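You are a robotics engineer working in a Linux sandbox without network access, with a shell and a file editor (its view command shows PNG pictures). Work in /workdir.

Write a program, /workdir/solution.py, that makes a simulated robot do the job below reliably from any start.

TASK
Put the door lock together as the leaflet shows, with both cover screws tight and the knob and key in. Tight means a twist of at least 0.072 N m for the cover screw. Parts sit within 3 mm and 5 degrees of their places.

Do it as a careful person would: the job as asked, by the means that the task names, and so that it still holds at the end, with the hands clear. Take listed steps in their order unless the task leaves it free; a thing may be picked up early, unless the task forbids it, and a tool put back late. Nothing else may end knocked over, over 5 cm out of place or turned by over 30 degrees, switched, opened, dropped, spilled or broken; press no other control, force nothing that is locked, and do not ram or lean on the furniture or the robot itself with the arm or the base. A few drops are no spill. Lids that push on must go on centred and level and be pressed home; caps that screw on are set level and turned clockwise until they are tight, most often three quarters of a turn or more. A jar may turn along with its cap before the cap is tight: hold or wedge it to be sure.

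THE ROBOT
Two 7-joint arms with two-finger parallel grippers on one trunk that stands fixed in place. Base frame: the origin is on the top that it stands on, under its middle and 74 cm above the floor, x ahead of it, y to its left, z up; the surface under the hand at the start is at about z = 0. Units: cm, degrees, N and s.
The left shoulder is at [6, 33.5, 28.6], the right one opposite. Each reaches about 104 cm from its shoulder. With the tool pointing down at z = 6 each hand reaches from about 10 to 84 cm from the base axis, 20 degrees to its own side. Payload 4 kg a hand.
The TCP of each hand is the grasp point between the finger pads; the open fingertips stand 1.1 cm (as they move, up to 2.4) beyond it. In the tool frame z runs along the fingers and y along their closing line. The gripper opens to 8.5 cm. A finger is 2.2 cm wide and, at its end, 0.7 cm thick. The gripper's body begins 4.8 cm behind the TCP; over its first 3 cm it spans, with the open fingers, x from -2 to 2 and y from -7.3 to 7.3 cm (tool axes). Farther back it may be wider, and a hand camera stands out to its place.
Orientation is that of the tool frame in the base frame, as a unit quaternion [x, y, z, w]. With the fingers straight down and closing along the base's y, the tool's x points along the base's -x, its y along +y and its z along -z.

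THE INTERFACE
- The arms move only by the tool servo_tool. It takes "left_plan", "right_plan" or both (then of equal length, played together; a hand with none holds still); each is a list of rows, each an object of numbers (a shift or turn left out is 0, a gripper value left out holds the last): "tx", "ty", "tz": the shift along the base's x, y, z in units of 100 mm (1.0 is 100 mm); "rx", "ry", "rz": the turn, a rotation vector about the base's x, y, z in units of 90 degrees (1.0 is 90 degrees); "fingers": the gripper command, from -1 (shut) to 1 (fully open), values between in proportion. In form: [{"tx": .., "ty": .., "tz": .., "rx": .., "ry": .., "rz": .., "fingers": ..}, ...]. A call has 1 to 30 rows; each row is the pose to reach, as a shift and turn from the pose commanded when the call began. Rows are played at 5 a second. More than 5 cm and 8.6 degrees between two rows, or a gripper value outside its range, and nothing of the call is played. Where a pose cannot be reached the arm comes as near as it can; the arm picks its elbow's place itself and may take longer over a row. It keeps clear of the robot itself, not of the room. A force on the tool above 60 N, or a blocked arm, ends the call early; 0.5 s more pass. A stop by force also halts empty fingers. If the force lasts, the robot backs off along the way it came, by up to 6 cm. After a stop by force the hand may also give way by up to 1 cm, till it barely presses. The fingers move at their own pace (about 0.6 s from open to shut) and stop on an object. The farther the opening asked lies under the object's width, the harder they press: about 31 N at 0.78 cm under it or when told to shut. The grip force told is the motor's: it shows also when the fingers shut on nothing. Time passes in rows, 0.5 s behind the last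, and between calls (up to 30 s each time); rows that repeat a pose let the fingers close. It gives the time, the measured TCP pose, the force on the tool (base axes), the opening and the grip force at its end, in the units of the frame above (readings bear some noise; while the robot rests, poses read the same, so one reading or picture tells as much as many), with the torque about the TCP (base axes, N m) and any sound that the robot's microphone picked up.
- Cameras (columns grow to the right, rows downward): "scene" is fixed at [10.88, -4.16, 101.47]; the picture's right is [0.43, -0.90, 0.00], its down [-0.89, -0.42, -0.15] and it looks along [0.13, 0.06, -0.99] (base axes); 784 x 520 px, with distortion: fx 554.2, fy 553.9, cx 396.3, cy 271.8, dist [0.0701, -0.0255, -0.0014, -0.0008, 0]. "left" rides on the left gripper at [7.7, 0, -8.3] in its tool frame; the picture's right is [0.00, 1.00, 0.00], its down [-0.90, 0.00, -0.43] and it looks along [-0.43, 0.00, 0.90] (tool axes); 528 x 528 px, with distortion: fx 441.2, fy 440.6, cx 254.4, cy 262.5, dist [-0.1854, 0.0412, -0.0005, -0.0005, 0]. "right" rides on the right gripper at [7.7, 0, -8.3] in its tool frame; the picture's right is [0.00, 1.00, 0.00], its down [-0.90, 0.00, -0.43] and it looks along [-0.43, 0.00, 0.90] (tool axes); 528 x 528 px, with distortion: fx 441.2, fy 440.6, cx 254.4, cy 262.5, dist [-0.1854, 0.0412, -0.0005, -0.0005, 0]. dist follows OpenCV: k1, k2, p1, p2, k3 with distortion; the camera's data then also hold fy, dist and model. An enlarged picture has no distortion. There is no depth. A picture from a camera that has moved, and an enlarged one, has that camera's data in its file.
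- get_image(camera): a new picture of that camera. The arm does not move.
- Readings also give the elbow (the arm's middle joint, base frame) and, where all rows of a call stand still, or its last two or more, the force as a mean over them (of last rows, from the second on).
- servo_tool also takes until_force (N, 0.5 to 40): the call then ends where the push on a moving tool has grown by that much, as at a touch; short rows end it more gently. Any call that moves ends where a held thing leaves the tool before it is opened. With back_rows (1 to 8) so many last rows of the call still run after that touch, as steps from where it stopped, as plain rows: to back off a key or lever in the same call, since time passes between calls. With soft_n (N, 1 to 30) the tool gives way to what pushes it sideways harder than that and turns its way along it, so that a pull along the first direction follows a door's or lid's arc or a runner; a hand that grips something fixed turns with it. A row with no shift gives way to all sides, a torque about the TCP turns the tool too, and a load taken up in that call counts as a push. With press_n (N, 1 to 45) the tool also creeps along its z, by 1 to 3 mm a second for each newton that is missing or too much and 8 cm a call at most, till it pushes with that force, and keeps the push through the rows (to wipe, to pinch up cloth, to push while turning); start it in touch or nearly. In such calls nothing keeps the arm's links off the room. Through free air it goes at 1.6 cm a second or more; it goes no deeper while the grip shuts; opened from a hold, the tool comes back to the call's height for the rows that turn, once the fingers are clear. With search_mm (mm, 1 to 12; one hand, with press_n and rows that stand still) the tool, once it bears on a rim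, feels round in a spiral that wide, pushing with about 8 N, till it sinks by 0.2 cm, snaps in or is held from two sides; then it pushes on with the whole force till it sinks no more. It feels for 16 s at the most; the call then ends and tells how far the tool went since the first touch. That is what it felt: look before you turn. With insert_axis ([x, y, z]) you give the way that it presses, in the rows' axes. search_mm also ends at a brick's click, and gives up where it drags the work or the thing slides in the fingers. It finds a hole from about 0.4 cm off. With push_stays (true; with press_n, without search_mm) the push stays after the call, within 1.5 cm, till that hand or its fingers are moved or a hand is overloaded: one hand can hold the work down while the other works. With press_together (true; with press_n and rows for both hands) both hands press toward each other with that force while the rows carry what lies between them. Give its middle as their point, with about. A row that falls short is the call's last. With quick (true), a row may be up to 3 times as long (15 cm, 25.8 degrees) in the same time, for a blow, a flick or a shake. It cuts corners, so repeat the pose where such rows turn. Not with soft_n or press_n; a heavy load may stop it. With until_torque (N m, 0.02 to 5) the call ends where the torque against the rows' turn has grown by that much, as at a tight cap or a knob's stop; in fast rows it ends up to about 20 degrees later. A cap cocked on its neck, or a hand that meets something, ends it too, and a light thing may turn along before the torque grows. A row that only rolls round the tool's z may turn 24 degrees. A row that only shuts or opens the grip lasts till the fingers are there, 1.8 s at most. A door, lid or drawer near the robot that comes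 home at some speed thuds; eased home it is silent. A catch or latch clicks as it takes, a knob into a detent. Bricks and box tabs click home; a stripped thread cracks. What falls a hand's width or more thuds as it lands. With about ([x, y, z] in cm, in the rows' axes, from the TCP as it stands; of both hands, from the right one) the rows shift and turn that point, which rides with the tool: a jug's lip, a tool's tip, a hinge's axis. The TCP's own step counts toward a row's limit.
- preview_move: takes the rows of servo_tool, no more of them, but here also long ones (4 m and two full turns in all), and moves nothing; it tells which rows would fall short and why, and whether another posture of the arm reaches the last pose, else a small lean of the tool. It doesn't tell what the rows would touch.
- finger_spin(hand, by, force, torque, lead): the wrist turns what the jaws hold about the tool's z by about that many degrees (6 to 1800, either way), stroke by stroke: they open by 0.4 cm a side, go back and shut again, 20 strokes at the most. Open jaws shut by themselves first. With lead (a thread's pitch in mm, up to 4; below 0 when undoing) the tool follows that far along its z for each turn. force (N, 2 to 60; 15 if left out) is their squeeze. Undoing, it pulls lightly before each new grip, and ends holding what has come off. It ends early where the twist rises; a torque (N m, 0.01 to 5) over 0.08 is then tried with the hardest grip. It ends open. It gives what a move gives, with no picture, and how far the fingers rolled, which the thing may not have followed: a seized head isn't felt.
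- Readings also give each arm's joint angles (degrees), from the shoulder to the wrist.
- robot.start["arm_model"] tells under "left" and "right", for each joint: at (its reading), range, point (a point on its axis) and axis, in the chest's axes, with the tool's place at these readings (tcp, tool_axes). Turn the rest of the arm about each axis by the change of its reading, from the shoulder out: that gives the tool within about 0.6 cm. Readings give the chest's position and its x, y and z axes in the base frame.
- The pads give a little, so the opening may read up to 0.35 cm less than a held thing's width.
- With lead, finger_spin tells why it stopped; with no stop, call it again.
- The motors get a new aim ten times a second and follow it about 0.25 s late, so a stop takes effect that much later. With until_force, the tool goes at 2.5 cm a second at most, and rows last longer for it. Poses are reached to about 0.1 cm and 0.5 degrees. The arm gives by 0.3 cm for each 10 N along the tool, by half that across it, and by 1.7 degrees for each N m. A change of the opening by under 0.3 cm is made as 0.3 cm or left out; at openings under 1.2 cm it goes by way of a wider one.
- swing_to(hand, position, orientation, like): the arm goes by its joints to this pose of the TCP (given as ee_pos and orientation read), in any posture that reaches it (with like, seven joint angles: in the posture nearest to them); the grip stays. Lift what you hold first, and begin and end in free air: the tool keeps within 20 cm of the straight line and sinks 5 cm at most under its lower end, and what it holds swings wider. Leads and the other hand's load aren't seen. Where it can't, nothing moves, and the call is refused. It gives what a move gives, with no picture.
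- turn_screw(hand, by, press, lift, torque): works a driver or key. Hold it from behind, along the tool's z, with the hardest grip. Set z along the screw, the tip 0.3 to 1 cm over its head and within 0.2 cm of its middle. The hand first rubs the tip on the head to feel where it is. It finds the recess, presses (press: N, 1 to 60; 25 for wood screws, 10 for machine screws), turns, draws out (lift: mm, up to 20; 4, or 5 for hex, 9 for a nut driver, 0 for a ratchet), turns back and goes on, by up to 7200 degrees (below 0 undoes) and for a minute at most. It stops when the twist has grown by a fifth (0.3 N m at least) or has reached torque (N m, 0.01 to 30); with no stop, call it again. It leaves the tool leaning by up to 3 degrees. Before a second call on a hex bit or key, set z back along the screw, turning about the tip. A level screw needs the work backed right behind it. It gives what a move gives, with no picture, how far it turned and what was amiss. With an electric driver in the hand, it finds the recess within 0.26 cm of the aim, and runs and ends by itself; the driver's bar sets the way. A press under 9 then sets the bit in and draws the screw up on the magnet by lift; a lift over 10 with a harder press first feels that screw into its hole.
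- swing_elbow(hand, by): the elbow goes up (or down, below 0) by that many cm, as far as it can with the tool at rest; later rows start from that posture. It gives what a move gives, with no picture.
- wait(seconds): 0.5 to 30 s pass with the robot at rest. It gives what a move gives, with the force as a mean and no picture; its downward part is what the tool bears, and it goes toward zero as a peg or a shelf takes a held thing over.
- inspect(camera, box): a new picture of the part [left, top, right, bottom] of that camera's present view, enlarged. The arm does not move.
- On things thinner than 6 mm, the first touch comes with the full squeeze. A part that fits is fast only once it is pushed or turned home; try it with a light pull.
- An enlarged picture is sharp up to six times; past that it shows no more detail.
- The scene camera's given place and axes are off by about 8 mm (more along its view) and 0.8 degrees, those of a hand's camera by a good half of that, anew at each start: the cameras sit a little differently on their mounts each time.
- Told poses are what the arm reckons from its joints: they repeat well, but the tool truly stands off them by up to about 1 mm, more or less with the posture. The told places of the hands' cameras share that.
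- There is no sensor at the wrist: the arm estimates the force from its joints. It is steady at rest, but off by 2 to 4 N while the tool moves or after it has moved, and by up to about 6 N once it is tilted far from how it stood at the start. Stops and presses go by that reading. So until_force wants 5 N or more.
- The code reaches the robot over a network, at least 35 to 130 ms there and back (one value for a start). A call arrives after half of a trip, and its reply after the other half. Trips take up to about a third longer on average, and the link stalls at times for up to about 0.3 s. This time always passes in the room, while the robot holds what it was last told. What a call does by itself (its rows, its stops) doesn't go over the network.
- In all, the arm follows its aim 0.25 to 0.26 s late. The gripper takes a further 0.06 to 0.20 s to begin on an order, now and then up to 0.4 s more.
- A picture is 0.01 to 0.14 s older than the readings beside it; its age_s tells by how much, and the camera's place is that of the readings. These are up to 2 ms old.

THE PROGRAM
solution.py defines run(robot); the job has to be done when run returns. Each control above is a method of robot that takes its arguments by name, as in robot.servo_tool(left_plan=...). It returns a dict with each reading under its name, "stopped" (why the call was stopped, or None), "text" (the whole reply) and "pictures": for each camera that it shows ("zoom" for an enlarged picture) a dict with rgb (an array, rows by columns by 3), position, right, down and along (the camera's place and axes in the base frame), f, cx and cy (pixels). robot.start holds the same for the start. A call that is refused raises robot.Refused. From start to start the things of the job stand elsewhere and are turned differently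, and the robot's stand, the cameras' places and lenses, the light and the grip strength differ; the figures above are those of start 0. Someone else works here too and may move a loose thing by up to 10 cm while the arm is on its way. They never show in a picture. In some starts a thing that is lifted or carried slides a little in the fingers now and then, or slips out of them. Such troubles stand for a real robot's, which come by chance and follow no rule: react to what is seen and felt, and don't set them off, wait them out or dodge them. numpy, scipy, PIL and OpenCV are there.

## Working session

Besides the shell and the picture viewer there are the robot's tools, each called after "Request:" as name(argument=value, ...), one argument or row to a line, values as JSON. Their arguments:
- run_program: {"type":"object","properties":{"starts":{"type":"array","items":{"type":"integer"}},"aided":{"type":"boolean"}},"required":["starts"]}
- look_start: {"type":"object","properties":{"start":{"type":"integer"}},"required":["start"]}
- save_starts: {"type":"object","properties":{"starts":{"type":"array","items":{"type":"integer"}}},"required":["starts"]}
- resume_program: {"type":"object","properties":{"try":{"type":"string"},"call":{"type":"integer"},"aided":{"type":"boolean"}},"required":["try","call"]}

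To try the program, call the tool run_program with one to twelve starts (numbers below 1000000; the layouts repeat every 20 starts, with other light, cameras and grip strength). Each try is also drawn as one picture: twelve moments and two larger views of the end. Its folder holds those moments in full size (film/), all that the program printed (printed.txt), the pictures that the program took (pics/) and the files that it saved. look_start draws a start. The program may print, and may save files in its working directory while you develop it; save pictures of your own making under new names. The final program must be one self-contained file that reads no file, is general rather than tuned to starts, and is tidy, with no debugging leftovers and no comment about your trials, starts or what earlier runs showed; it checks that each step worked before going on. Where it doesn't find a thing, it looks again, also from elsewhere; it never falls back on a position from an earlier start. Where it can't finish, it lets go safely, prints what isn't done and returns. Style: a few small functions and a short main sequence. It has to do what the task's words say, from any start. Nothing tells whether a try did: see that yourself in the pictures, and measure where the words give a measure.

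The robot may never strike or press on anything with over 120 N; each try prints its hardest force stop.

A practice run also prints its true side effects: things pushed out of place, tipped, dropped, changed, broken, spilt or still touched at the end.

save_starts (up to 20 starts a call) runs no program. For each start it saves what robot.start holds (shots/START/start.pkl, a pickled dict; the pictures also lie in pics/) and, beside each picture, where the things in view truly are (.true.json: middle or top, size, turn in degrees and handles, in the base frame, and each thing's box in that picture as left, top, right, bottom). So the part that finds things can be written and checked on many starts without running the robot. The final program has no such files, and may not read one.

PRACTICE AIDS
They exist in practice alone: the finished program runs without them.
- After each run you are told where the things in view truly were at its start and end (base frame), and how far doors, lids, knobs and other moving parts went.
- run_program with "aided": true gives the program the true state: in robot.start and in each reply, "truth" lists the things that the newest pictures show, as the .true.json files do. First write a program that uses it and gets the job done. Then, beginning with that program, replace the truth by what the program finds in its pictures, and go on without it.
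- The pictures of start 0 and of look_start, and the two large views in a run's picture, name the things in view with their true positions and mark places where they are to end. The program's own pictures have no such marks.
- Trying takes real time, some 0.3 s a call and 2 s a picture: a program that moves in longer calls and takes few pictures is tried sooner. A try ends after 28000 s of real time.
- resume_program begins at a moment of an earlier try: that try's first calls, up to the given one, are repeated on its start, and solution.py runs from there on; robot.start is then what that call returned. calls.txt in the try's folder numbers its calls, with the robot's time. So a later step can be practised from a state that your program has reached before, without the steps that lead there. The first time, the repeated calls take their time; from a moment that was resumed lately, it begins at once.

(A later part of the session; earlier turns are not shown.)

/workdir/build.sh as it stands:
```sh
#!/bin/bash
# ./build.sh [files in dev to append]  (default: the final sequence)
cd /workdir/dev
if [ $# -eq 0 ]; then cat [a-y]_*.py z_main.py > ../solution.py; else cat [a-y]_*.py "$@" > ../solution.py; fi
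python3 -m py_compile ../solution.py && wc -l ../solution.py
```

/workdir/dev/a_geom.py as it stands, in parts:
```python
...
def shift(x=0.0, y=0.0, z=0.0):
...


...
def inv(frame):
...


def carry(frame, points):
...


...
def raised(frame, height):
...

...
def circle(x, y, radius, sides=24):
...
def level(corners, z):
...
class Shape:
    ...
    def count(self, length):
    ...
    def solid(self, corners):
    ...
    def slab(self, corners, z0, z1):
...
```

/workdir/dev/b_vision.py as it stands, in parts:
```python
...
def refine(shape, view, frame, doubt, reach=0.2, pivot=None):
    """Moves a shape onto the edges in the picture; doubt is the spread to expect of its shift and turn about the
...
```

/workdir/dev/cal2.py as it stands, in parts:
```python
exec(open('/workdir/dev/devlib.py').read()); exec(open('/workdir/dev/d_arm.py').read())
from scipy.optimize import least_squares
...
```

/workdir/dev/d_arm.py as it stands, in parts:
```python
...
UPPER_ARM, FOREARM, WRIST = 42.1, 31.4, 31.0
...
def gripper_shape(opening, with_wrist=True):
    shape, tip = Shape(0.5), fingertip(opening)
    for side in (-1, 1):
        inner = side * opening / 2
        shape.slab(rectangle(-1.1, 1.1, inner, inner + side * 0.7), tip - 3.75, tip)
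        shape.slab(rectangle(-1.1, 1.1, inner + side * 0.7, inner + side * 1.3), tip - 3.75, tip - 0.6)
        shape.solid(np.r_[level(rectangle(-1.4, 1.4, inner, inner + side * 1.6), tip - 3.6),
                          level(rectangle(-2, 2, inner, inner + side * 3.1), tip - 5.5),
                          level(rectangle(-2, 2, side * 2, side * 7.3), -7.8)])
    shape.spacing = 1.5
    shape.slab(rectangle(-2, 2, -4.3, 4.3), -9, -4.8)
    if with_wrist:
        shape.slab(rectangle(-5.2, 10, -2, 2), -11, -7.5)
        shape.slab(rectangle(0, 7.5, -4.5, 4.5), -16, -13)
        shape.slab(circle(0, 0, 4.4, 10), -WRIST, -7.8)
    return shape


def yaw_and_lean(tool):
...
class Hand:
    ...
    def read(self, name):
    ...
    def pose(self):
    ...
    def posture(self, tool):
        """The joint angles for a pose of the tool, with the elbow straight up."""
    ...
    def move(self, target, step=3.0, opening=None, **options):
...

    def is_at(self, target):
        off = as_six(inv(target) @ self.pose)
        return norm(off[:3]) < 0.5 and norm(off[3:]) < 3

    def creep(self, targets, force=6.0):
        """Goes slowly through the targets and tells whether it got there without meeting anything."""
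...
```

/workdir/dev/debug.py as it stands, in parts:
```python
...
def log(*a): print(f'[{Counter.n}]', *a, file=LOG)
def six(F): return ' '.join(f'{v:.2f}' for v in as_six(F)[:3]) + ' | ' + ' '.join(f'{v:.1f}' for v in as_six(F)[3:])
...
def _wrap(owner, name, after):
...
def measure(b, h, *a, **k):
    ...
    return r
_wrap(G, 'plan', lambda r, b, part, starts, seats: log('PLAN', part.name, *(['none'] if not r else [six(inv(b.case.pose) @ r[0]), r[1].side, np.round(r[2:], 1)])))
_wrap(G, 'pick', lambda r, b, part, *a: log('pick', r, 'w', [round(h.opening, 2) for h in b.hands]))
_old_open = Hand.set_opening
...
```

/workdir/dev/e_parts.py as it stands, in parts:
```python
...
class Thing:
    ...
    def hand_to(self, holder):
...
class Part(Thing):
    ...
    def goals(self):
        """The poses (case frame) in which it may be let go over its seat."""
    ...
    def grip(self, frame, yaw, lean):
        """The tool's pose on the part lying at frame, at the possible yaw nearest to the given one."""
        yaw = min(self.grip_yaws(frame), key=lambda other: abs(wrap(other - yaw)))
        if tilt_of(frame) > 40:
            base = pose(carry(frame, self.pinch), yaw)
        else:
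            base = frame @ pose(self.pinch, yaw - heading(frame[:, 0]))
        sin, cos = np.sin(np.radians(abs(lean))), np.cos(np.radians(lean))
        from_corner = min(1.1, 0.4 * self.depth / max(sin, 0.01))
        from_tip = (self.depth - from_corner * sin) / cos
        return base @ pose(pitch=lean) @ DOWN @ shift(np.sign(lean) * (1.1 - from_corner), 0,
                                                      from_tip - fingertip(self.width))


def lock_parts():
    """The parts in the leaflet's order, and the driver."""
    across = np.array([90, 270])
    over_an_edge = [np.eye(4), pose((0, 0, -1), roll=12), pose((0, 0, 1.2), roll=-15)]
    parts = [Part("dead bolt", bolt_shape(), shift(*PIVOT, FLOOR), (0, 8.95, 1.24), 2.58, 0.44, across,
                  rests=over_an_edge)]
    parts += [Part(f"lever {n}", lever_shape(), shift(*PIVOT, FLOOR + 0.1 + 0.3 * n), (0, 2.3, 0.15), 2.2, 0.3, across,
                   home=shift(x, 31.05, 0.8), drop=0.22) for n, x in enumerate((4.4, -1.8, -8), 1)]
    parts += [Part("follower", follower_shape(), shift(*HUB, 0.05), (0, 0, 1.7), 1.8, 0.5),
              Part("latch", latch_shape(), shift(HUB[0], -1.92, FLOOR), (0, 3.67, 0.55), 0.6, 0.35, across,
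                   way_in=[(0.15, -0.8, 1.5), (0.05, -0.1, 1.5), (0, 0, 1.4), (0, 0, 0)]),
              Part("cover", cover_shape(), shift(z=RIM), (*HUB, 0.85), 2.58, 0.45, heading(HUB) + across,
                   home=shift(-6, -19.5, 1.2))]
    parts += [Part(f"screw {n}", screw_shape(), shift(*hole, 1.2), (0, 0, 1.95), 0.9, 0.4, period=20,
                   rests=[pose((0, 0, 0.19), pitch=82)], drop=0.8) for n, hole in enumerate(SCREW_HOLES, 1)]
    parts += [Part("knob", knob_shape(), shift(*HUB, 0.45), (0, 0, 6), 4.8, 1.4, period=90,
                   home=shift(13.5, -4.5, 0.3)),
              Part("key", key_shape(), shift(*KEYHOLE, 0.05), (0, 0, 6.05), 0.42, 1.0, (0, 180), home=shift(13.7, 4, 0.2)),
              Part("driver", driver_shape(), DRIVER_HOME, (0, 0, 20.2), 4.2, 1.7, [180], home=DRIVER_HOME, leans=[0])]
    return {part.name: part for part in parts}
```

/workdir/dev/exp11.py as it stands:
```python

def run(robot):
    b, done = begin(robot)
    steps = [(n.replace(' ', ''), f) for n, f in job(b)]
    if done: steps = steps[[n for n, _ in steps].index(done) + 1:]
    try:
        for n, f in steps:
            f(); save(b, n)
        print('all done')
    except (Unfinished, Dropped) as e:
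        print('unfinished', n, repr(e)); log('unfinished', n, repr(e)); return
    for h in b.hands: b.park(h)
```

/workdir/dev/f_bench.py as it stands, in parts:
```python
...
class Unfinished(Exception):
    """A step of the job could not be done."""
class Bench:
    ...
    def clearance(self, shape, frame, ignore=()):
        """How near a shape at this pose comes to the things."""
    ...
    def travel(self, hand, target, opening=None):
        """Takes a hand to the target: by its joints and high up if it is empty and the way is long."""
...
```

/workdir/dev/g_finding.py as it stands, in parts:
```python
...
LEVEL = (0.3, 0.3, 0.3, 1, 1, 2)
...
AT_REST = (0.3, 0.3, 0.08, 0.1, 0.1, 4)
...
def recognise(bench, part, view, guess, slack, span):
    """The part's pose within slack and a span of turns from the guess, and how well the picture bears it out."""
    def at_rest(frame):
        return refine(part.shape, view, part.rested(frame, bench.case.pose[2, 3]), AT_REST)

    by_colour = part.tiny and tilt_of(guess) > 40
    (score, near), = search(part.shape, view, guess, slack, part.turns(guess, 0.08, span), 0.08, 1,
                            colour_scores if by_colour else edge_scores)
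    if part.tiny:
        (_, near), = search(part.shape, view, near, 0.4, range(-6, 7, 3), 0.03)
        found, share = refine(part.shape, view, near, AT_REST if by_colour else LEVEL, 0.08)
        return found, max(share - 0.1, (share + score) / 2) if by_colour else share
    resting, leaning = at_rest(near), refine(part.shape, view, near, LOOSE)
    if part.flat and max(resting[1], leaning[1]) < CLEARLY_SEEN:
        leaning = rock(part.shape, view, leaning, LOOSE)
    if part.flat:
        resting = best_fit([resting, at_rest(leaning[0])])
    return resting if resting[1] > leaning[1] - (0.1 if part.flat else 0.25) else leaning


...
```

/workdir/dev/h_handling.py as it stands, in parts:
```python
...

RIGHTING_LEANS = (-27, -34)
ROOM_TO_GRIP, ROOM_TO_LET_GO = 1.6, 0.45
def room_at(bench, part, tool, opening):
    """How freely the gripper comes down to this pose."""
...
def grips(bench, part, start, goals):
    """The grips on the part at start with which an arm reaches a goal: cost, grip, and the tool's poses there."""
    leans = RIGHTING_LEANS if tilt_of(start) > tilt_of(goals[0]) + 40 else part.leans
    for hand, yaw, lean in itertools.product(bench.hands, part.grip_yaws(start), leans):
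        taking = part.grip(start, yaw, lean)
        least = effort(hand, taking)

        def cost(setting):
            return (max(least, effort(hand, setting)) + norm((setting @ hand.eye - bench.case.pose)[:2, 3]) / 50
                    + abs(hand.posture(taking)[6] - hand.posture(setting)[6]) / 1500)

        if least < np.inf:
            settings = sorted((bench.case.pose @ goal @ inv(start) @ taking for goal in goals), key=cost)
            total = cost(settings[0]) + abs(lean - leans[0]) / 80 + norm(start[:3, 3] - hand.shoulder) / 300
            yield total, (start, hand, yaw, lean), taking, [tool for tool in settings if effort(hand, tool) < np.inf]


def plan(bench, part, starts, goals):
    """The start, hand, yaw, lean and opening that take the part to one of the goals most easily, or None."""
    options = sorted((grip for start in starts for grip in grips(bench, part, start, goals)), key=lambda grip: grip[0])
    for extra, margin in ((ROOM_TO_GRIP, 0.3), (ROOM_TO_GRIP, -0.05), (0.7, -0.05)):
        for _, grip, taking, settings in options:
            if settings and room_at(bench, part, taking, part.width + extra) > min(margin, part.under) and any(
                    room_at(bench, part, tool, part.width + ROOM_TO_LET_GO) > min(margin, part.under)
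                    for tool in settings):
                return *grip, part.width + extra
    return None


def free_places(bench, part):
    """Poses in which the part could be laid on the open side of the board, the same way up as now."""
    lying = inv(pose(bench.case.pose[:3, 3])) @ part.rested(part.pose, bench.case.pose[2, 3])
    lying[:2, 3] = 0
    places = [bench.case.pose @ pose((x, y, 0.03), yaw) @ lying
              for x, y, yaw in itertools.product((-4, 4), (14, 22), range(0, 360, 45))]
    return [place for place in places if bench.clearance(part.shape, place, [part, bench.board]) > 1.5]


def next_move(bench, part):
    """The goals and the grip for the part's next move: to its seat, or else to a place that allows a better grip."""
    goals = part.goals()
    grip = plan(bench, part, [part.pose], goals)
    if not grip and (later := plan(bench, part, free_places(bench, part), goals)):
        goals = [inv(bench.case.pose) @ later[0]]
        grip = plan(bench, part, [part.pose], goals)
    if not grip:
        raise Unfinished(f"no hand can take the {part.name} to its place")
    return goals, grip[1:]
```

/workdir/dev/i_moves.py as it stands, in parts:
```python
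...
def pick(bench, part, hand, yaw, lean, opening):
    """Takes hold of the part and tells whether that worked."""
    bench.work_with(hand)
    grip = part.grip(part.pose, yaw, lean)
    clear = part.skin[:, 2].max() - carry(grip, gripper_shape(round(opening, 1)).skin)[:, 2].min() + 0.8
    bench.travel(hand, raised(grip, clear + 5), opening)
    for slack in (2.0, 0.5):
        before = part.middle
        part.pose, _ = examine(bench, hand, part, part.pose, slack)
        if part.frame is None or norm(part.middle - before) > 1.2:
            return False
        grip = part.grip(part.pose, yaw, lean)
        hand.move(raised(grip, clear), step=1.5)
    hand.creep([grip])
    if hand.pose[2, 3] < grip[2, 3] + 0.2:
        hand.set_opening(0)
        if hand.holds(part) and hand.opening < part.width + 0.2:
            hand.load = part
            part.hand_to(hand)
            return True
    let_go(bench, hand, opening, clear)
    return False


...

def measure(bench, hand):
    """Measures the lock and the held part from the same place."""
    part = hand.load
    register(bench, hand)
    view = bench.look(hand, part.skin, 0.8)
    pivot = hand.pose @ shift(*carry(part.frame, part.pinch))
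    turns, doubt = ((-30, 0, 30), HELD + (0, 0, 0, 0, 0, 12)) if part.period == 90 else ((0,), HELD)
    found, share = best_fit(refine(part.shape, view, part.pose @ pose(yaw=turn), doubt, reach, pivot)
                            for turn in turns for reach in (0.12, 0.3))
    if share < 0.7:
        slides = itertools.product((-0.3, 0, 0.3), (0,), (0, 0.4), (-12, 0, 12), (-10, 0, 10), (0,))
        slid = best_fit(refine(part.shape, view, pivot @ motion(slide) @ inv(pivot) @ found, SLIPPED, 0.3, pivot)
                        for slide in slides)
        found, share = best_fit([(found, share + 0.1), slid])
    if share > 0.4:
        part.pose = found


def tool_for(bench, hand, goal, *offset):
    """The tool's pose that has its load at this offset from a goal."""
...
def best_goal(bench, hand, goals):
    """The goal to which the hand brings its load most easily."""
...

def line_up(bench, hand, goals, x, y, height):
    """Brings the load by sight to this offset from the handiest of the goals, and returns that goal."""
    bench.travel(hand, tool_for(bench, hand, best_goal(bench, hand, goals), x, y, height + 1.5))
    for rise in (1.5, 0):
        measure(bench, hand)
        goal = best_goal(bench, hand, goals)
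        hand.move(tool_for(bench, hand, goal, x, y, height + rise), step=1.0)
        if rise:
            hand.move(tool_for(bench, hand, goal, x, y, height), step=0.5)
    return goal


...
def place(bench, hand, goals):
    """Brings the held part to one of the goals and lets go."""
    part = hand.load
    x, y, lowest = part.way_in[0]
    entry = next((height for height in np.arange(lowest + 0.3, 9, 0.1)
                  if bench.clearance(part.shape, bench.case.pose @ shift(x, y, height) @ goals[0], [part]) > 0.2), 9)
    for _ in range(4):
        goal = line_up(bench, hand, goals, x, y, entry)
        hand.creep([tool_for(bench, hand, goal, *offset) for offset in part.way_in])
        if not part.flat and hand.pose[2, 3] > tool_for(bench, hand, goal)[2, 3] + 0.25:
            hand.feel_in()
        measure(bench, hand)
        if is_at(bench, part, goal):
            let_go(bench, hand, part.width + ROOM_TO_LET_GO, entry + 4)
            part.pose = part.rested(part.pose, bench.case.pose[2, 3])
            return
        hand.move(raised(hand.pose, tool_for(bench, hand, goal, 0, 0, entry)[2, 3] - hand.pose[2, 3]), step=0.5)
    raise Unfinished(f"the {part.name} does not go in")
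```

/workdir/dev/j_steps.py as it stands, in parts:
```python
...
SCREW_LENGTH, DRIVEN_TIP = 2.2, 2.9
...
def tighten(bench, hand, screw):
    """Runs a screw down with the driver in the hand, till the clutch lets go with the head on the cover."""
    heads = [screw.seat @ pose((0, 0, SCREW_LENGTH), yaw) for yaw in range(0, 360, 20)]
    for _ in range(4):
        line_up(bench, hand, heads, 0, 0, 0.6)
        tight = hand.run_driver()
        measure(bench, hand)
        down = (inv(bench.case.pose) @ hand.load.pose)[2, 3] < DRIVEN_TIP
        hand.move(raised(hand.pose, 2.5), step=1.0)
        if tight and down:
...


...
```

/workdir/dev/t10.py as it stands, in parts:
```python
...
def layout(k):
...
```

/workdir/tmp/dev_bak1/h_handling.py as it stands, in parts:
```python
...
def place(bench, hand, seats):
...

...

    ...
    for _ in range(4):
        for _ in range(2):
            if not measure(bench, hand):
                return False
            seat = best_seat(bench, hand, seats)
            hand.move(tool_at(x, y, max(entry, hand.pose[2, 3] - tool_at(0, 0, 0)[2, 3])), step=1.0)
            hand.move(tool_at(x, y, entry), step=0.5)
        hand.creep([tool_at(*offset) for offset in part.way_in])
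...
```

```bash
cd /workdir && cat > dev/ed.py <<'E'
def sub(f, a, b):
    f = '/workdir/dev/' + f; s = open(f).read(); assert s.count(a) == 1, (f, s.count(a), a); open(f, 'w').write(s.replace(a, b))
def cut(f, a, b, new):
    f = '/workdir/dev/' + f; s = open(f).read(); i = s.index(a); j = s.index(b, i + 1) if b else len(s); open(f, 'w').write(s[:i] + new + s[j:])
E
python3 - <<'E'
exec(open('/workdir/dev/ed.py').read())
sub('h_handling.py','RIGHTING_LEANS = (-27, -34)','RIGHTING_LEANS = (50, 56)')
sub('d_arm.py','''        shape.slab(circle(0, 0, 4.4, 10), -WRIST, -7.8)
''','''        shape.slab(circle(0, 0, 4.4, 10), -WRIST, -7.8)
        shape.solid(np.r_[level(circle(0, 0, 5, 10), 8 - WRIST), level(circle(0, 0, 10, 10), -WRIST),
                          level(circle(0, 0, 6, 10), -8 - WRIST)])
''')
sub('e_parts.py','''from_corner = min(1.1, 0.4 * self.depth / max(sin, 0.01))''','''from_corner = min(1.1, self.depth / (sin + cos if self.tiny and lean else max(2.5 * sin, 0.01)))''')
sub('e_parts.py','''(0, 0, 1.95), 0.9, 0.4, period=20,
                   rests=[pose((0, 0, 0.19), pitch=82)]''','''(0, 0, 1.96), 0.9, 0.43, period=20,
                   rests=[pose((0, 0, 0.21), pitch=82.7)]''')
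sub('g_finding.py','''found, share = refine(part.shape, view, near, AT_REST if by_colour else LEVEL, 0.08)''','''found, share = refine(part.shape, view, near, LYING if by_colour else LEVEL, 0.08)''')
sub('g_finding.py','''DRIFT =''','''LYING = (0.3, 0.3, 0.005, 0.1, 0.1, 4)
DRIFT =''')
sub('i_moves.py','''    hand.creep([grip])
    if hand.pose[2, 3] < grip[2, 3] + 0.2:
''','''    for _ in range(2):
        hand.creep([raised(grip, -0.3 if part.tiny else 0)])
        if hand.pose[2, 3] < grip[2, 3] + 0.2:
            break
    if hand.pose[2, 3] < grip[2, 3] + 0.2:
''')
cut('i_moves.py','def line_up','def is_at','''def line_up(bench, hand, goal, x, y, height):
    """Brings the load by sight to this offset from the goal."""
    for _ in range(3):
        bench.travel(hand, tool_for(bench, hand, goal, x, y, height + 1.5))
        measure(bench, hand)
        if hand.is_at(tool_for(bench, hand, goal, x, y, height + 1.5)):
            break
    hand.move(tool_for(bench, hand, goal, x, y, height), step=0.5)
    measure(bench, hand)
    hand.move(tool_for(bench, hand, goal, x, y, height), step=0.5)


''')
cut('i_moves.py','    x, y, lowest = part.way_in[0]','        measure(bench, hand)\n        if is_at','''    goal, (x, y, lowest) = best_goal(bench, hand, goals), part.way_in[0]
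    entry = next((height for height in np.arange(lowest + 0.3, 9, 0.1)
                  if bench.clearance(part.shape, bench.case.pose @ shift(x, y, height) @ goal, [part]) > 0.2), 9)
    for _ in range(5):
        line_up(bench, hand, goal, x, y, entry)
        if not hand.creep([tool_for(bench, hand, goal, *offset) for offset in part.way_in]):
            hand.creep([tool_for(bench, hand, goal)])
''')
sub('j_steps.py','''    heads = [screw.seat @ pose((0, 0, SCREW_LENGTH), yaw) for yaw in range(0, 360, 20)]
''','''    head = best_goal(bench, hand, [screw.seat @ pose((0, 0, SCREW_LENGTH), yaw) for yaw in range(0, 360, 20)])
''')
sub('j_steps.py','line_up(bench, hand, heads,','line_up(bench, hand, head,')
E
./build.sh debug.py exp11.py
cat > dev/t19.py <<'E'
exec(open('/workdir/dev/t10.py').read().split("if __name__")[0])
for k in map(int,sys.argv[1:]):
    b=layout(k); t=time.time()
    for n in list(b.parts)[:7]: b.parts[n].frame=b.parts[n].seat
    for n in ('screw 1','screw 2'):
        p=b.parts[n]; r=plan(b,p,free_places(b,p),p.goals())
        if not r: print(k,n,'none'); continue
        S,h,yaw,lean,w=r; T=p.grip(S,yaw,lean); p.pose=S; h.reading=dict(h.reading); h.reading[h.side+'_ee_pos']=T[:3,3]; h.reading[h.side+'_orientation']=Rotation.from_matrix(T[:3,:3]).as_quat(); p.hand_to(h); h.load=p
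        g=best_goal(b,h,p.goals()); U=tool_for(b,h,g)
        print(k,b.case.pose[:2,3],n,(inv(b.case.pose)@S)[:2,3],h.side,lean,'wrist',carry(T,(0,0,-31)).round(),h.posture(T).round(),'->',carry(U,(0,0,-31)).round(),h.posture(U).round(),round(time.time()-t))
        p.hand_to(b.case); h.load=None; p.frame=p.seat
E
python3 dev/t19.py 0 1 2 3 6 14
```

```text
1455 ../solution.py
0 [34.  -6.5] screw 1 [ 4. 14.] right 50 wrist [23. 29. 23.] [  75.   71.    0.   55.   36.   91. -142.] -> [ 37. -20.  32.] [ 23.  36.   0. 127. -76.  33. -31.] 1
0 [34.  -6.5] screw 2 [-4. 22.] right 50 wrist [51. -1. 23.] [ 36.  61.   0.  83. -54.  66. 142.] -> [22.  4. 32.] [ 67.  40.   0. 115.  33.  52.  26.] 2
1 [29.  -6.5] screw 1 [-4. 22.] right 50 wrist [48.  2. 23.] [ 40.  61.   0.  83. -51.  68. 144.] -> [15. 10. 32.] [ 79.  43.   0. 107.  36.  53.  33.] 1
1 [29.  -6.5] screw 2 [-4. 22.] right 50 wrist [52. 18. 23.] [ 48.  77.   0.  41. -32. 101. 142.] -> [17.  4. 32.] [ 74.  39.   0. 118.  30.  51.  21.] 2
2 [34.  -1.5] screw 1 [-4. 14.] right 50 wrist [48. -8. 23.] [ 32.  57.   0.  98. -63.  58. 150.] -> [20. 15. 32.] [74. 47.  0. 95. 35. 58. 41.] 2
2 [34.  -1.5] screw 2 [ 4. 22.] right 56 wrist [10. 12. 21.] [  85.   58.    0.  104.  101.   51. -159.] -> [ 46. -13.  34.] [ 28.  41.   0. 106. -24.  54. -30.] 4
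3 [34.  -6.5] screw 1 [ 4. 14.] right 50 wrist [21. 28. 23.] [  76.   69.    0.   61.   38.   86. -142.] -> [ 37. -20.  32.] [ 23.  36.   0. 127. -76.  33. -32.] 1
3 [34.  -6.5] screw 2 [-4. 22.] right 50 wrist [56.  9. 23.] [ 40.  72.   0.  54. -39.  89. 138.] -> [22.  4. 32.] [ 67.  40.   0. 115.  34.  51.  26.] 2
6 [34.  -6.5] screw 1 [-4. 22.] right 50 wrist [52.  1. 23.] [ 36.  63.   0.  78. -50.  70. 141.] -> [20. 10. 32.] [ 72.  44.   0. 105.  39.  53.  38.] 1
6 [34.  -6.5] screw 2 [-4. 22.] right 50 wrist [57. 14. 23.] [ 43.  78.   0.  39. -35. 100. 138.] -> [22.  4. 32.] [ 67.  40.   0. 115.  33.  52.  26.] 2
14 [ 34.  -16.5] screw 1 [ 4. 22.] right 50 wrist [18. 24. 23.] [  77.   64.    0.   75.   43.   77. -144.] -> [31.  6. 32.] [ 58.  45.   0. 102.  24.  61.  25.] 1
14 screw 2 none
```

Request:
resume_program(
  try="016_start6",
  call=324,
  aided=true,
)

```text
start 6: the program ran to its end; ended at 497 s after 0 calls; force stops 0; side effects: none; picture: runs/025_start6/film.png
truly, at the start (base frame, cm): dead bolt middle [21.5, 12.3, 1.9], turned 177.0 degrees; lock lever middle [26.0, 26.2, 2.0], turned -90.0 degrees; lock lever middle [32.2, 26.2, 2.0], turned -90.0 degrees; lock lever middle [38.4, 26.2, 2.0], turned -90.0 degrees; latch follower middle [38.6, 17.0, 2.2], turned -39.0 degrees; spring latch middle [47.2, 14.2, 1.9], turned -73.0 degrees; lock cover middle [28.0, -26.0, 2.9], turned -90.0 degrees; door knob middle [45.5, -15.6, 4.8], turned -5.0 degrees; door key middle [47.7, -2.5, 4.8], turned -90.0 degrees; cover screw middle [48.5, -22.8, 1.3], turned -79.0 degrees; cover screw middle [51.7, -0.6, 1.3], turned 41.0 degrees; electric cross screwdriver middle [46.9, -31.5, 16.9], turned -90.0 degrees; way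 bar (green end pushed in: it drives in; red: o middle [46.4, -31.5, 11.8], slid to 0.5 (shut -0.5, open 0.5); lock leaflet middle [63.7, -6.5, 13.3], turned -90.0 degrees; lock work board middle [36.5, -6.5, 2.3], turned -90.0 degrees; lock case middle [34.0, -6.5, 2.5], turned -90.0 degrees
truly, at the end (base frame, cm): dead bolt middle [31.6, -2.5, 2.3], turned -90.0 degrees; latch follower middle [36.4, -9.3, 2.3], turned -90.0 degrees; spring latch middle [36.4, -4.2, 2.3], turned -90.0 degrees; lock cover middle [33.9, -6.5, 4.0], turned -90.0 degrees; door knob middle [45.5, -15.6, 4.8], turned -5.0 degrees; door key middle [47.7, -2.5, 4.8], turned -90.0 degrees; cover screw middle [48.5, -22.8, 1.3], turned -79.0 degrees; electric cross screwdriver middle [46.9, -31.5, 16.9], turned -90.0 degrees; way bar (green end pushed in: it drives in; red: o middle [46.4, -31.5, 11.8], slid to 0.5 (shut -0.5, open 0.5); lock case middle [33.9, -6.5, 2.5], turned -90.0 degrees; tool block middle [47.0, -31.5, 4.5], turned -90.0 degrees; cross screwdriver middle [34.0, -41.5, 2.5], turned 0.0 degrees; lock work board middle [36.5, -6.5, 2.3], turned -90.0 degrees; washing tub middle [48.5, -62.5, 5.0], turned -90.0 degrees; orange gym shorts middle [49.5, -64.1, 4.1], its own corners (two of the hem, then the upper outer ends) [[53.2, -66.3, 0.6], [52.4, -58.1, 0.6], [52.0, -56.6, 3.2], [60.6, -65.2, 1.9]], the middle of its top edge [50.9, -57.1, 7.6], 17% lying open; lock leaflet middle [63.7, -6.5, 13.3], turned -90.0 degrees
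truly, parts that move: way bar (green end pushed in: it drives in; red: o slides from -5 (shut) to 5 (open) mm: 5 at the start, 5 to 5 on the way, 5 at the end
unfinished screw1 Unfinished('no hand can take the screw 1 to its place')
```

```bash
cd /workdir; cat runs/025_start6/log.txt | grep -v " reg 0.00" | cut -c1-170
```

```text
[324] PLAN screw 1 none
[324] PLAN screw 1 4.00 14.00 0.24 | -89.0 43.4 101.1 right [128.2  50.    2.5]
[324] PLAN screw 1 none
[324] unfinished screw1 Unfinished('no hand can take the screw 1 to its place')
```

```bash
cd /workdir && python3 - <<'E'
exec(open('/workdir/dev/ed.py').read())
sub('h_handling.py','''yield total, (start, hand, yaw, lean), taking,''','''yield total, (hand, yaw, lean), taking,''')
cut('h_handling.py','def plan(','def free_places','''def plan(bench, part, start, goals):
    """The cost and the hand, yaw, lean and opening of the easiest grip that takes the part to a goal, or None."""
    options = sorted(grips(bench, part, start, goals), key=lambda grip: grip[0])
    for penalty, extra, margin in ((0, ROOM_TO_GRIP, 0.3), (0.5, ROOM_TO_GRIP, -0.05), (1, 0.7, -0.05)):
        for cost, grip, taking, settings in options:
            if settings and room_at(bench, part, taking, part.width + extra) > min(margin, part.under) and any(
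                    room_at(bench, part, tool, part.width + ROOM_TO_LET_GO) > min(margin, part.under)
                    for tool in settings):
                return cost + penalty, (*grip, part.width + extra)
    return None


''')
cut('h_handling.py','def next_move',None,'''def next_move(bench, part):
    """The goals and the grip for the part's next move: to its seat, or else to a place that allows a better grip."""
    if direct := plan(bench, part, part.pose, part.goals()):
        return part.goals(), direct[1]
    detours = []
    for place in free_places(bench, part):
        goals = [inv(bench.case.pose) @ place]
        if (second := plan(bench, part, place, part.goals())) and (first := plan(bench, part, part.pose, goals)):
            detours.append((first[0] + second[0], goals, first[1]))
    if not detours:
        raise Unfinished(f"no hand can take the {part.name} to its place")
    return min(detours, key=lambda detour: detour[0])[1:]
''')
cut('debug.py',"_wrap(G, 'plan'","_wrap(G, 'pick'","""_wrap(G, 'next_move', lambda r, b, part: log('PLAN', part.name, six(inv(b.case.pose) @ part.pose), '->', r[0][0][:2, 3].round(1), r[1][0].side, np.round(r[1][1:], 1)))
""")
E
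./build.sh debug.py exp11.py
cat > dev/t19.py <<'E'
exec(open('/workdir/dev/t10.py').read().split("if __name__")[0])
for k in map(int,sys.argv[1:]):
    b=layout(k); t=time.time()
    for n in list(b.parts)[:7]: b.parts[n].frame=b.parts[n].seat
    for n in ('screw 1','screw 2'):
        p=b.parts[n]
        try: g,(h,yaw,lean,w)=next_move(b,p); print(k,n,g[0][:2,3],h.side,lean,round(time.time()-t))
        except Unfinished: print(k,n,'none',round(time.time()-t))
        p.frame=p.seat
E
python3 dev/t19.py 0 6 14
```

```text
1457 ../solution.py
0 screw 1 [ 4. 14.] right 0 3
0 screw 2 [-4. 22.] right 0 6
6 screw 1 none 7
6 screw 2 [-3.  -5.8] right 50 7
14 screw 1 [ 4. 22.] right -20 24
14 screw 2 none 29
```

Request:
resume_program(
  try="016_start6",
  call=324,
  aided=true,
)

```text
start 6: the program ran to its end; ended at 852 s after 199 calls; force stops 0; side effects: none; picture: runs/026_start6/film.png
truly, at the start (base frame, cm): dead bolt middle [21.5, 12.3, 1.9], turned 177.0 degrees; lock lever middle [26.0, 26.2, 2.0], turned -90.0 degrees; lock lever middle [32.2, 26.2, 2.0], turned -90.0 degrees; lock lever middle [38.4, 26.2, 2.0], turned -90.0 degrees; latch follower middle [38.6, 17.0, 2.2], turned -39.0 degrees; spring latch middle [47.2, 14.2, 1.9], turned -73.0 degrees; lock cover middle [28.0, -26.0, 2.9], turned -90.0 degrees; door knob middle [45.5, -15.6, 4.8], turned -5.0 degrees; door key middle [47.7, -2.5, 4.8], turned -90.0 degrees; cover screw middle [48.5, -22.8, 1.3], turned -79.0 degrees; cover screw middle [51.7, -0.6, 1.3], turned 41.0 degrees; electric cross screwdriver middle [46.9, -31.5, 16.9], turned -90.0 degrees; way bar (green end pushed in: it drives in; red: o middle [46.4, -31.5, 11.8], slid to 0.5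 (shut -0.5, open 0.5); lock leaflet middle [63.7, -6.5, 13.3], turned -90.0 degrees; lock work board middle [36.5, -6.5, 2.3], turned -90.0 degrees; lock case middle [34.0, -6.5, 2.5], turned -90.0 degrees
truly, at the end (base frame, cm): dead bolt middle [31.7, -2.4, 2.3], turned -91.0 degrees; lock lever middle [31.6, -4.8, 2.6], turned -91.0 degrees; latch follower middle [36.3, -9.3, 2.3], turned -97.0 degrees; spring latch middle [36.5, -4.3, 2.3], turned -92.0 degrees; lock cover middle [34.0, -6.4, 4.0], turned -91.0 degrees; door knob middle [36.3, -9.3, 5.2], turned 82.0 degrees; door key middle [34.3, -4.6, 4.7], turned -90.0 degrees; cover screw middle [34.1, -2.0, 2.8], turned 127.0 degrees; cover screw middle [30.9, -12.2, 2.8], turned -65.0 degrees; electric cross screwdriver middle [46.9, -31.3, 16.9], turned -91.0 degrees; way bar (green end pushed in: it drives in; red: o middle [46.3, -31.3, 11.9], slid to 0.5 (shut -0.5, open 0.5); electric cross screwdriver shaft middle [46.8, -31.4, 6.5], turned to -4661.5 degrees (shut 0.0, open 360.0); tool block middle [46.7, -31.4, 4.5], turned -90.0 degrees; cross screwdriver middle [34.0, -41.5, 2.5], turned 0.0 degrees; washing tub middle [48.5, -62.5, 5.0], turned -90.0 degrees; orange gym shorts middle [49.5, -64.1, 4.1], its own corners (two of the hem, then the upper outer ends) [[53.2, -66.3, 0.6], [52.4, -58.1, 0.6], [52.0, -56.6, 3.2], [60.6, -65.2, 1.9]], the middle of its top edge [50.9, -57.1, 7.6], 17% lying open
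truly, parts that move: way bar (green end pushed in: it drives in; red: o slides from -5 (shut) to 5 (open) mm: 5 at the start, 5 to 5 on the way, 5 at the end; electric cross screwdriver shaft turns from 0 (shut) to 360 (open) degrees: -0 at the start, -4661.5 to -0 on the way, -4661.5 at the end
all done
```

```bash
cd /workdir; cat runs/026_start6/log.txt | grep -v " reg 0.00" | cut -c1-170
```

```text
[324] PLAN screw 1 13.63 -17.05 0.19 | -26.9 78.8 31.0 -> [ 4. 14.] left [38.  20.   2.5]
[326] examine screw 1 l 0.64 0.64 13.73 -17.14 0.19 | -23.7 79.5 27.3 0.77
[328] examine screw 1 l 0.73 0.73 13.64 -17.04 0.19 | -27.4 78.7 31.5 0.75
[330] creep 1.96 True left [0.02 0.01 0.11] F [ 0.5 -1.3  1.9]
[331] shut 0.88 43.6
[331] pick True w [0.88, 2.69]
[333]  reg 0.83 0.83 -0.01 -0.07 -0.09 | -0.0 -0.0 -0.3
[334] measure 0.80 0.78 hand -0.06 0.06 0.01 | 0.5 0.3 -0.1  off 3.81 9.61 0.78 | -27.3 79.5 30.8 w 0.88
[336]  reg 0.66 0.47 -0.01 0.01 0.00 | 0.0 -0.0 -0.0
[337] measure 0.64 (56: 0.68) 0.29 hand 0.01 -0.00 -0.02 | 0.1 -0.4 -0.0  off 4.06 9.46 -0.60 | -27.1 79.1 30.8 w 0.88
[339] creep 0.29 True left [ 0.02 -0.    0.13] F [ 0.  -0.4  2.9]
[340]  reg 0.62 0.46 0.01 -0.02 0.01 | 0.0 -0.0 0.0
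[341] measure 0.74 0.73 hand 0.01 0.03 0.01 | 0.5 -0.1 -0.1  off 3.99 9.55 -0.84 | -26.7 79.8 30.5 w 0.88
[344]  reg 0.84 0.84 0.01 0.01 0.02 | -0.0 -0.0 0.0
[345] examine screw 1 l 0.66 0.66 4.09 13.93 0.22 | -26.8 79.5 30.5 0.76
[345] PLAN screw 1 4.09 13.93 0.22 | -26.8 79.5 30.5 -> [0.  4.5] left [37.2 50.   2.5]
[347] examine screw 1 l 0.71 0.71 4.00 14.05 0.22 | -27.0 79.5 30.7 0.79
[349] examine screw 1 l 0.80 0.80 4.00 14.05 0.22 | -27.0 79.5 30.7 0.85
[351] creep 1.95 True left [ 0.02 -0.01  0.17] F [0.6 0.1 2.3]
[352] shut 0.88 42.7
[352] pick True w [0.88, 2.69]
[354]  reg 0.86 0.86 -0.01 0.03 0.05 | 0.0 0.0 -0.2
[355] measure 0.88 0.87 hand 0.06 0.00 0.01 | -0.1 -1.1 0.0  off -0.02 0.07 2.81 | 0.1 -1.3 40.3 w 0.88
[357]  reg 0.83 0.83 0.01 0.00 0.01 | 0.0 0.0 -0.0
[358] measure 0.86 0.90 hand 0.05 -0.02 0.05 | 1.0 -0.2 -0.4  off 0.02 0.03 1.51 | 1.2 0.2 39.5 w 0.88
[360] creep 0.71 True left [-0.01  0.01 -0.03] F [-0.7 -1.6  1.2]
[361]  reg 0.80 0.79 0.00 0.01 0.02 | 0.0 0.0 -0.0
[362] measure 0.76 0.89 hand -0.07 0.03 -0.01 | 0.1 0.8 -0.1  off -0.10 -0.00 0.75 | 0.1 0.7 40.2 w 0.88
[365]  reg 0.86 0.86 -0.02 -0.02 -0.04 | -0.0 -0.0 -0.0
[366] examine screw 1 l 0.87 0.85 -0.17 4.39 1.36 | -0.4 0.2 34.2 0.87
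[366] ===== screw1 t 557.2
[371] examine screw 2 l 0.42 0.32 17.57 2.05 0.23 | -113.0 11.5 128.2 NO
[372] examine screw 2 l 0.85 0.85 17.47 7.14 0.23 | 54.5 69.2 -61.9 0.75
[372] PLAN screw 2 17.47 7.14 0.23 | 54.5 69.2 -61.9 -> [-4. 22.] right [103.3  30.    2.5]
[377] examine screw 2 r 0.66 0.66 17.70 7.13 0.23 | 57.2 67.8 -64.8 0.73
[379] examine screw 2 r 0.71 0.71 17.57 7.10 0.23 | 55.4 68.8 -62.8 0.70
[381] creep 1.95 True left [ 0.1  -0.02  0.17] F [3.1 0.9 2.5]
[382] shut 0.91 42.2
[382] pick True w [1.36, 0.91]
[384]  reg 0.19 0.18 0.00 0.00 0.00 | -0.0 0.0 0.0
[385] measure 0.20 (56: 0.46) 0.36 hand 0.23 -0.10 -0.38 | -0.4 -2.1 -2.6  off -1.15 27.84 0.45 | 20.3 79.0 -28.1 w 0.91
[387]  reg 0.13 0.00 0.00 0.00 0.00 | -0.0 0.0 0.0
[388] measure 0.41 (56: 0.51) 0.31 hand -0.01 0.02 0.08 | 0.7 -0.2 0.1  off -1.02 27.77 0.87 | 23.4 80.2 -26.1 w 0.91
[391] measure 0.40 (56: 0.53) 0.41 hand 0.53 0.05 -0.14 | -0.0 -2.7 9.0  off -1.01 27.88 -1.17 | 28.2 75.3 -18.6 w 0.91
[393] creep 0.26 True left [-0.04  0.03  0.01] F [-0.7  1.2  1.1]
[395] measure 0.46 (56: 0.53) 0.31 hand -0.01 -0.00 -0.05 | 0.2 0.5 0.0  off -1.07 27.86 -0.96 | 23.4 80.5 -26.0 w 0.91
[398]  reg 0.63 0.55 -0.07 0.01 -0.00 | -0.0 -0.0 -0.1
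[399] examine screw 2 r 0.61 0.60 -4.07 22.06 0.21 | 23.1 80.3 -26.2 NO
[405] examine screw 2 l 0.66 0.66 -3.90 22.08 0.21 | 28.3 79.1 -32.1 0.76
[405] PLAN screw 2 -3.90 22.08 0.21 | 28.3 79.1 -32.1 -> [-3.  -5.8] right [-39.7  50.    2.5]
[409] examine screw 2 r 0.76 0.76 -3.62 21.98 0.21 | 28.8 79.0 -32.6 0.84
[411] examine screw 2 r 0.75 0.75 -3.62 21.98 0.21 | 28.8 79.0 -32.7 0.82
[413] creep 1.97 True left [-0.04  0.04  0.15] F [-1.9 -2.   4.5]
[414] shut 0.88 42.9
[414] pick True w [1.36, 0.88]
[416]  reg 0.82 0.83 0.12 -0.02 0.06 | -0.0 0.0 -0.2
[417] measure 0.67 0.82 hand 0.03 -0.12 0.01 | -1.5 -1.5 0.6  off -0.15 -0.14 2.73 | -1.9 -0.8 -59.3 w 0.88
[419]  reg 0.80 0.79 0.02 0.01 0.02 | -0.0 0.0 -0.1
[420] measure 0.90 0.93 hand -0.04 0.03 -0.00 | -0.6 -0.2 0.3  off -0.03 -0.03 1.53 | -0.8 -0.1 -59.5 w 0.88
[422] creep 0.72 True left [0.02 0.03 0.02] F [0.3 1.8 1.7]
[423]  reg 0.77 0.77 0.02 0.00 -0.02 | 0.0 0.0 -0.0
[424] measure 0.85 0.89 hand -0.03 -0.05 0.01 | -0.8 0.4 0.3  off -0.06 0.03 0.84 | -0.5 0.9 -59.9 w 0.88
[427]  reg 0.85 0.85 -0.03 0.01 0.02 | -0.0 -0.0 0.1
[428] examine screw 2 r 0.96 0.91 -3.07 -5.58 1.39 | 0.2 0.6 -70.9 0.96
[428] ===== screw2 t 665.6
[428] PLAN driver 13.00 -25.00 0.60 | -0.0 0.0 0.0 -> [ 13. -25.] right [179.7   0.    5.8]
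[432] examine driver r 0.88 (4: 0.88) 0.88 13.06 -24.84 0.69 | -0.0 -0.2 0.2 0.88
[434] examine driver r 0.92 (4: 0.93) 0.93 13.04 -24.87 0.65 | -0.0 -0.1 0.1 0.92
[436] creep 4.01 True left [ 0.02 -0.01  0.01] F [-0.2  0.4  0.1]
[437] shut 4.19 42.5
[437] pick True w [1.36, 4.19]
[439]  reg 0.84 0.84 -0.13 0.05 -0.03 | -0.0 0.0 0.0
[440] measure 0.95 0.95 hand -0.02 -0.01 0.03 | 0.2 0.1 0.2  off -12.98 29.45 4.91 | 0.3 0.3 0.6 w 4.19
[442]  reg 0.85 0.85 -0.01 -0.03 -0.01 | -0.0 0.0 -0.0
[443] measure 0.94 0.94 hand 0.01 0.04 -0.00 | 0.1 0.0 0.1  off -12.97 29.49 3.42 | 0.1 -0.1 -0.3 w 4.19
[445]   STOP turn_screw the twist has grown
[445] driver True the twist has grown click
[446]  reg 0.86 0.84 0.03 -0.04 0.02 | -0.0 0.0 -0.9
[447] measure 0.95 0.95 hand 0.02 -0.06 -0.03 | -0.1 -0.1 0.0  off -12.97 29.52 2.11 | -0.0 -0.4 2.6 w 4.19
[450]  reg 0.59 0.84 0.05 0.16 -0.03 | 0.0 0.0 -0.0
[451] measure 0.90 0.90 hand -0.07 0.04 -0.00 | -0.0 0.2 -0.0  off -16.11 19.11 4.87 | -0.0 0.3 0.4 w 4.19
[453]  reg 0.81 0.81 -0.01 -0.00 -0.03 | 0.0 0.0 0.0
[454] measure 0.95 0.95 hand 0.03 -0.04 0.03 | -0.0 -0.1 -0.0  off -15.97 19.22 3.43 | 0.2 -0.3 -0.0 w 4.19
[456]   STOP turn_screw the twist has grown
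[456] driver True the twist has grown click
[457]  reg 0.79 0.66 0.01 -0.02 -0.00 | 0.0 0.0 -0.2
[458] measure 0.86 0.94 hand 0.05 -0.01 -0.04 | -0.1 -0.1 -0.3  off -15.92 19.12 2.17 | 0.5 0.3 1.3 w 4.19
[461]  reg 0.74 0.87 -0.03 0.28 -0.07 | -0.0 0.0 -0.4
[462] measure 0.90 0.90 hand -0.06 0.03 0.01 | 0.0 0.2 0.0  off 0.74 0.09 8.25 | -0.3 -0.2 1.7 w 4.19
[464]  reg 0.77 0.84 0.06 -0.05 0.02 | -0.0 0.0 -0.2
[465] measure 0.93 0.93 hand 0.04 -0.03 0.03 | 0.0 -0.1 0.0  off 0.58 0.38 6.60 | -0.0 0.2 1.8 w 4.19
[468] creep 6.55 True left [ 0.04 -0.13  0.06] F [ 0.1 -1.2 -1.3]
[469]  reg 0.51 0.51 -0.00 -0.00 0.00 | -0.0 0.0 0.0
[470] measure 0.95 0.94 hand -0.03 0.02 -0.03 | 0.0 0.0 0.1  off 0.50 0.26 0.19 | 0.2 0.1 1.1 w 4.19
[472] ===== tightening t 772.6
[472] PLAN knob 11.48 -9.12 -0.00 | 0.0 -0.0 -5.2 -> [ 2.4 -2.7] right [172.9   0.    6.4]
[474] examine knob r 0.84 (4: 0.87) 0.87 11.73 -9.01 0.08 | 0.0 -0.1 -2.5 0.84
[476] examine knob r 0.61 (4: 0.86) 0.86 11.79 -9.01 0.30 | 0.1 -0.1 -2.9 0.86
[478] creep 3.56 True left [-0.02 -0.05 -0.07] F [-0.2  1.8  0.8]
[479] shut 4.77 42.5
[479] pick True w [1.36, 4.77]
[481]  reg 0.30 0.78 0.01 -0.23 0.13 | -0.0 0.0 0.2
[482] measure 0.45 (6: 0.73) 0.73 hand 0.23 0.03 -0.01 | 0.3 -0.9 7.5  off -0.14 0.43 4.76 | 1.3 -0.4 97.1 w 4.77
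[484]  reg 0.78 0.81 -0.02 0.02 0.03 | -0.0 0.0 0.3
[485] measure 0.58 (6: 0.80) 0.75 hand -0.10 0.05 0.01 | 0.2 0.1 -1.2  off -0.05 -0.07 4.84 | -0.1 0.3 88.9 w 4.77
[487]  reg 0.84 0.84 0.00 -0.02 -0.03 | -0.0 0.0 0.1
[488] measure 0.66 (6: 0.75) 0.59 hand 0.04 -0.06 0.01 | -0.2 -0.1 -0.1  off 0.02 0.05 3.51 | 0.1 -0.2 89.7 w 4.77
[490] creep 3.45 True left [ 0.02 -0.02  0.07] F [0.5 0.6 1.8]
[491]  reg 0.75 0.75 0.01 0.02 0.03 | 0.0 0.0 -0.2
[492] measure 0.68 (6: 0.75) 0.71 hand 0.07 0.01 0.00 | -0.2 -0.7 34.0  off 0.02 0.05 0.07 | 0.4 -0.8 124.1 w 4.77
[495]  reg 0.76 0.76 -0.01 -0.02 -0.02 | -0.0 -0.0 0.2
[496] examine knob r 0.92 (4: 0.96) 0.96 2.43 -2.81 0.49 | -0.1 -0.1 121.4 0.92
[496] ===== knob t 802.6
[496] PLAN key 13.70 4.00 0.20 | -0.0 0.0 -0.0 -> [0.3 1.8] right [178.6   0.    2. ]
[500] examine key r 0.96 (4: 0.96) 0.95 13.66 4.26 0.23 | 0.1 -0.1 1.8 0.96
[502] examine key r 0.94 (4: 0.94) 0.92 13.70 4.24 0.23 | 0.1 -0.1 0.7 0.94
[504] creep 2.99 True left [-0.01 -0.03 -0.03] F [-0.2  1.6  0.6]
[505] shut 0.45 39.4
[505] pick True w [1.36, 0.45]
[507]  reg 0.85 0.84 -0.05 0.02 -0.03 | -0.0 -0.0 -0.1
[508] measure 0.86 0.85 hand -0.13 0.04 -0.01 | 0.3 1.6 -0.5  off -0.08 -0.05 9.49 | 0.5 1.7 -0.8 w 0.45
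[510]  reg 0.87 0.86 0.02 -0.02 -0.01 | -0.0 -0.0 0.0
[511] measure 0.77 0.77 hand 0.00 -0.08 -0.00 | -0.4 -0.1 -0.8  off -0.06 -0.07 7.92 | -0.6 0.1 -0.7 w 0.45
[514] creep 7.85 True left [0.02 0.03 0.03] F [-0.1  0.1  1.6]
[515]  reg 0.65 0.65 0.01 -0.03 0.06 | -0.0 0.0 0.1
[516] measure 0.81 0.88 hand 0.02 -0.13 0.00 | -1.6 -0.4 0.7  off 0.05 -0.08 0.01 | -1.6 -0.6 0.3 w 0.45
[519]  reg 0.79 0.79 -0.02 0.02 -0.06 | -0.0 -0.0 -0.1
[520] examine key r 0.96 (4: 0.97) 0.97 0.34 1.81 0.06 | 0.1 -0.1 0.8 0.96
[520] ===== key t 841.8
```

```bash
cd /workdir && python3 vf.py 4 450 runs/026_start6/fits/{328_ex0,349_ex0,379_ex0,385_me0,476_ex0,482_me0,488_me0,492_me0}.pkl
```

```text
(no output)
```

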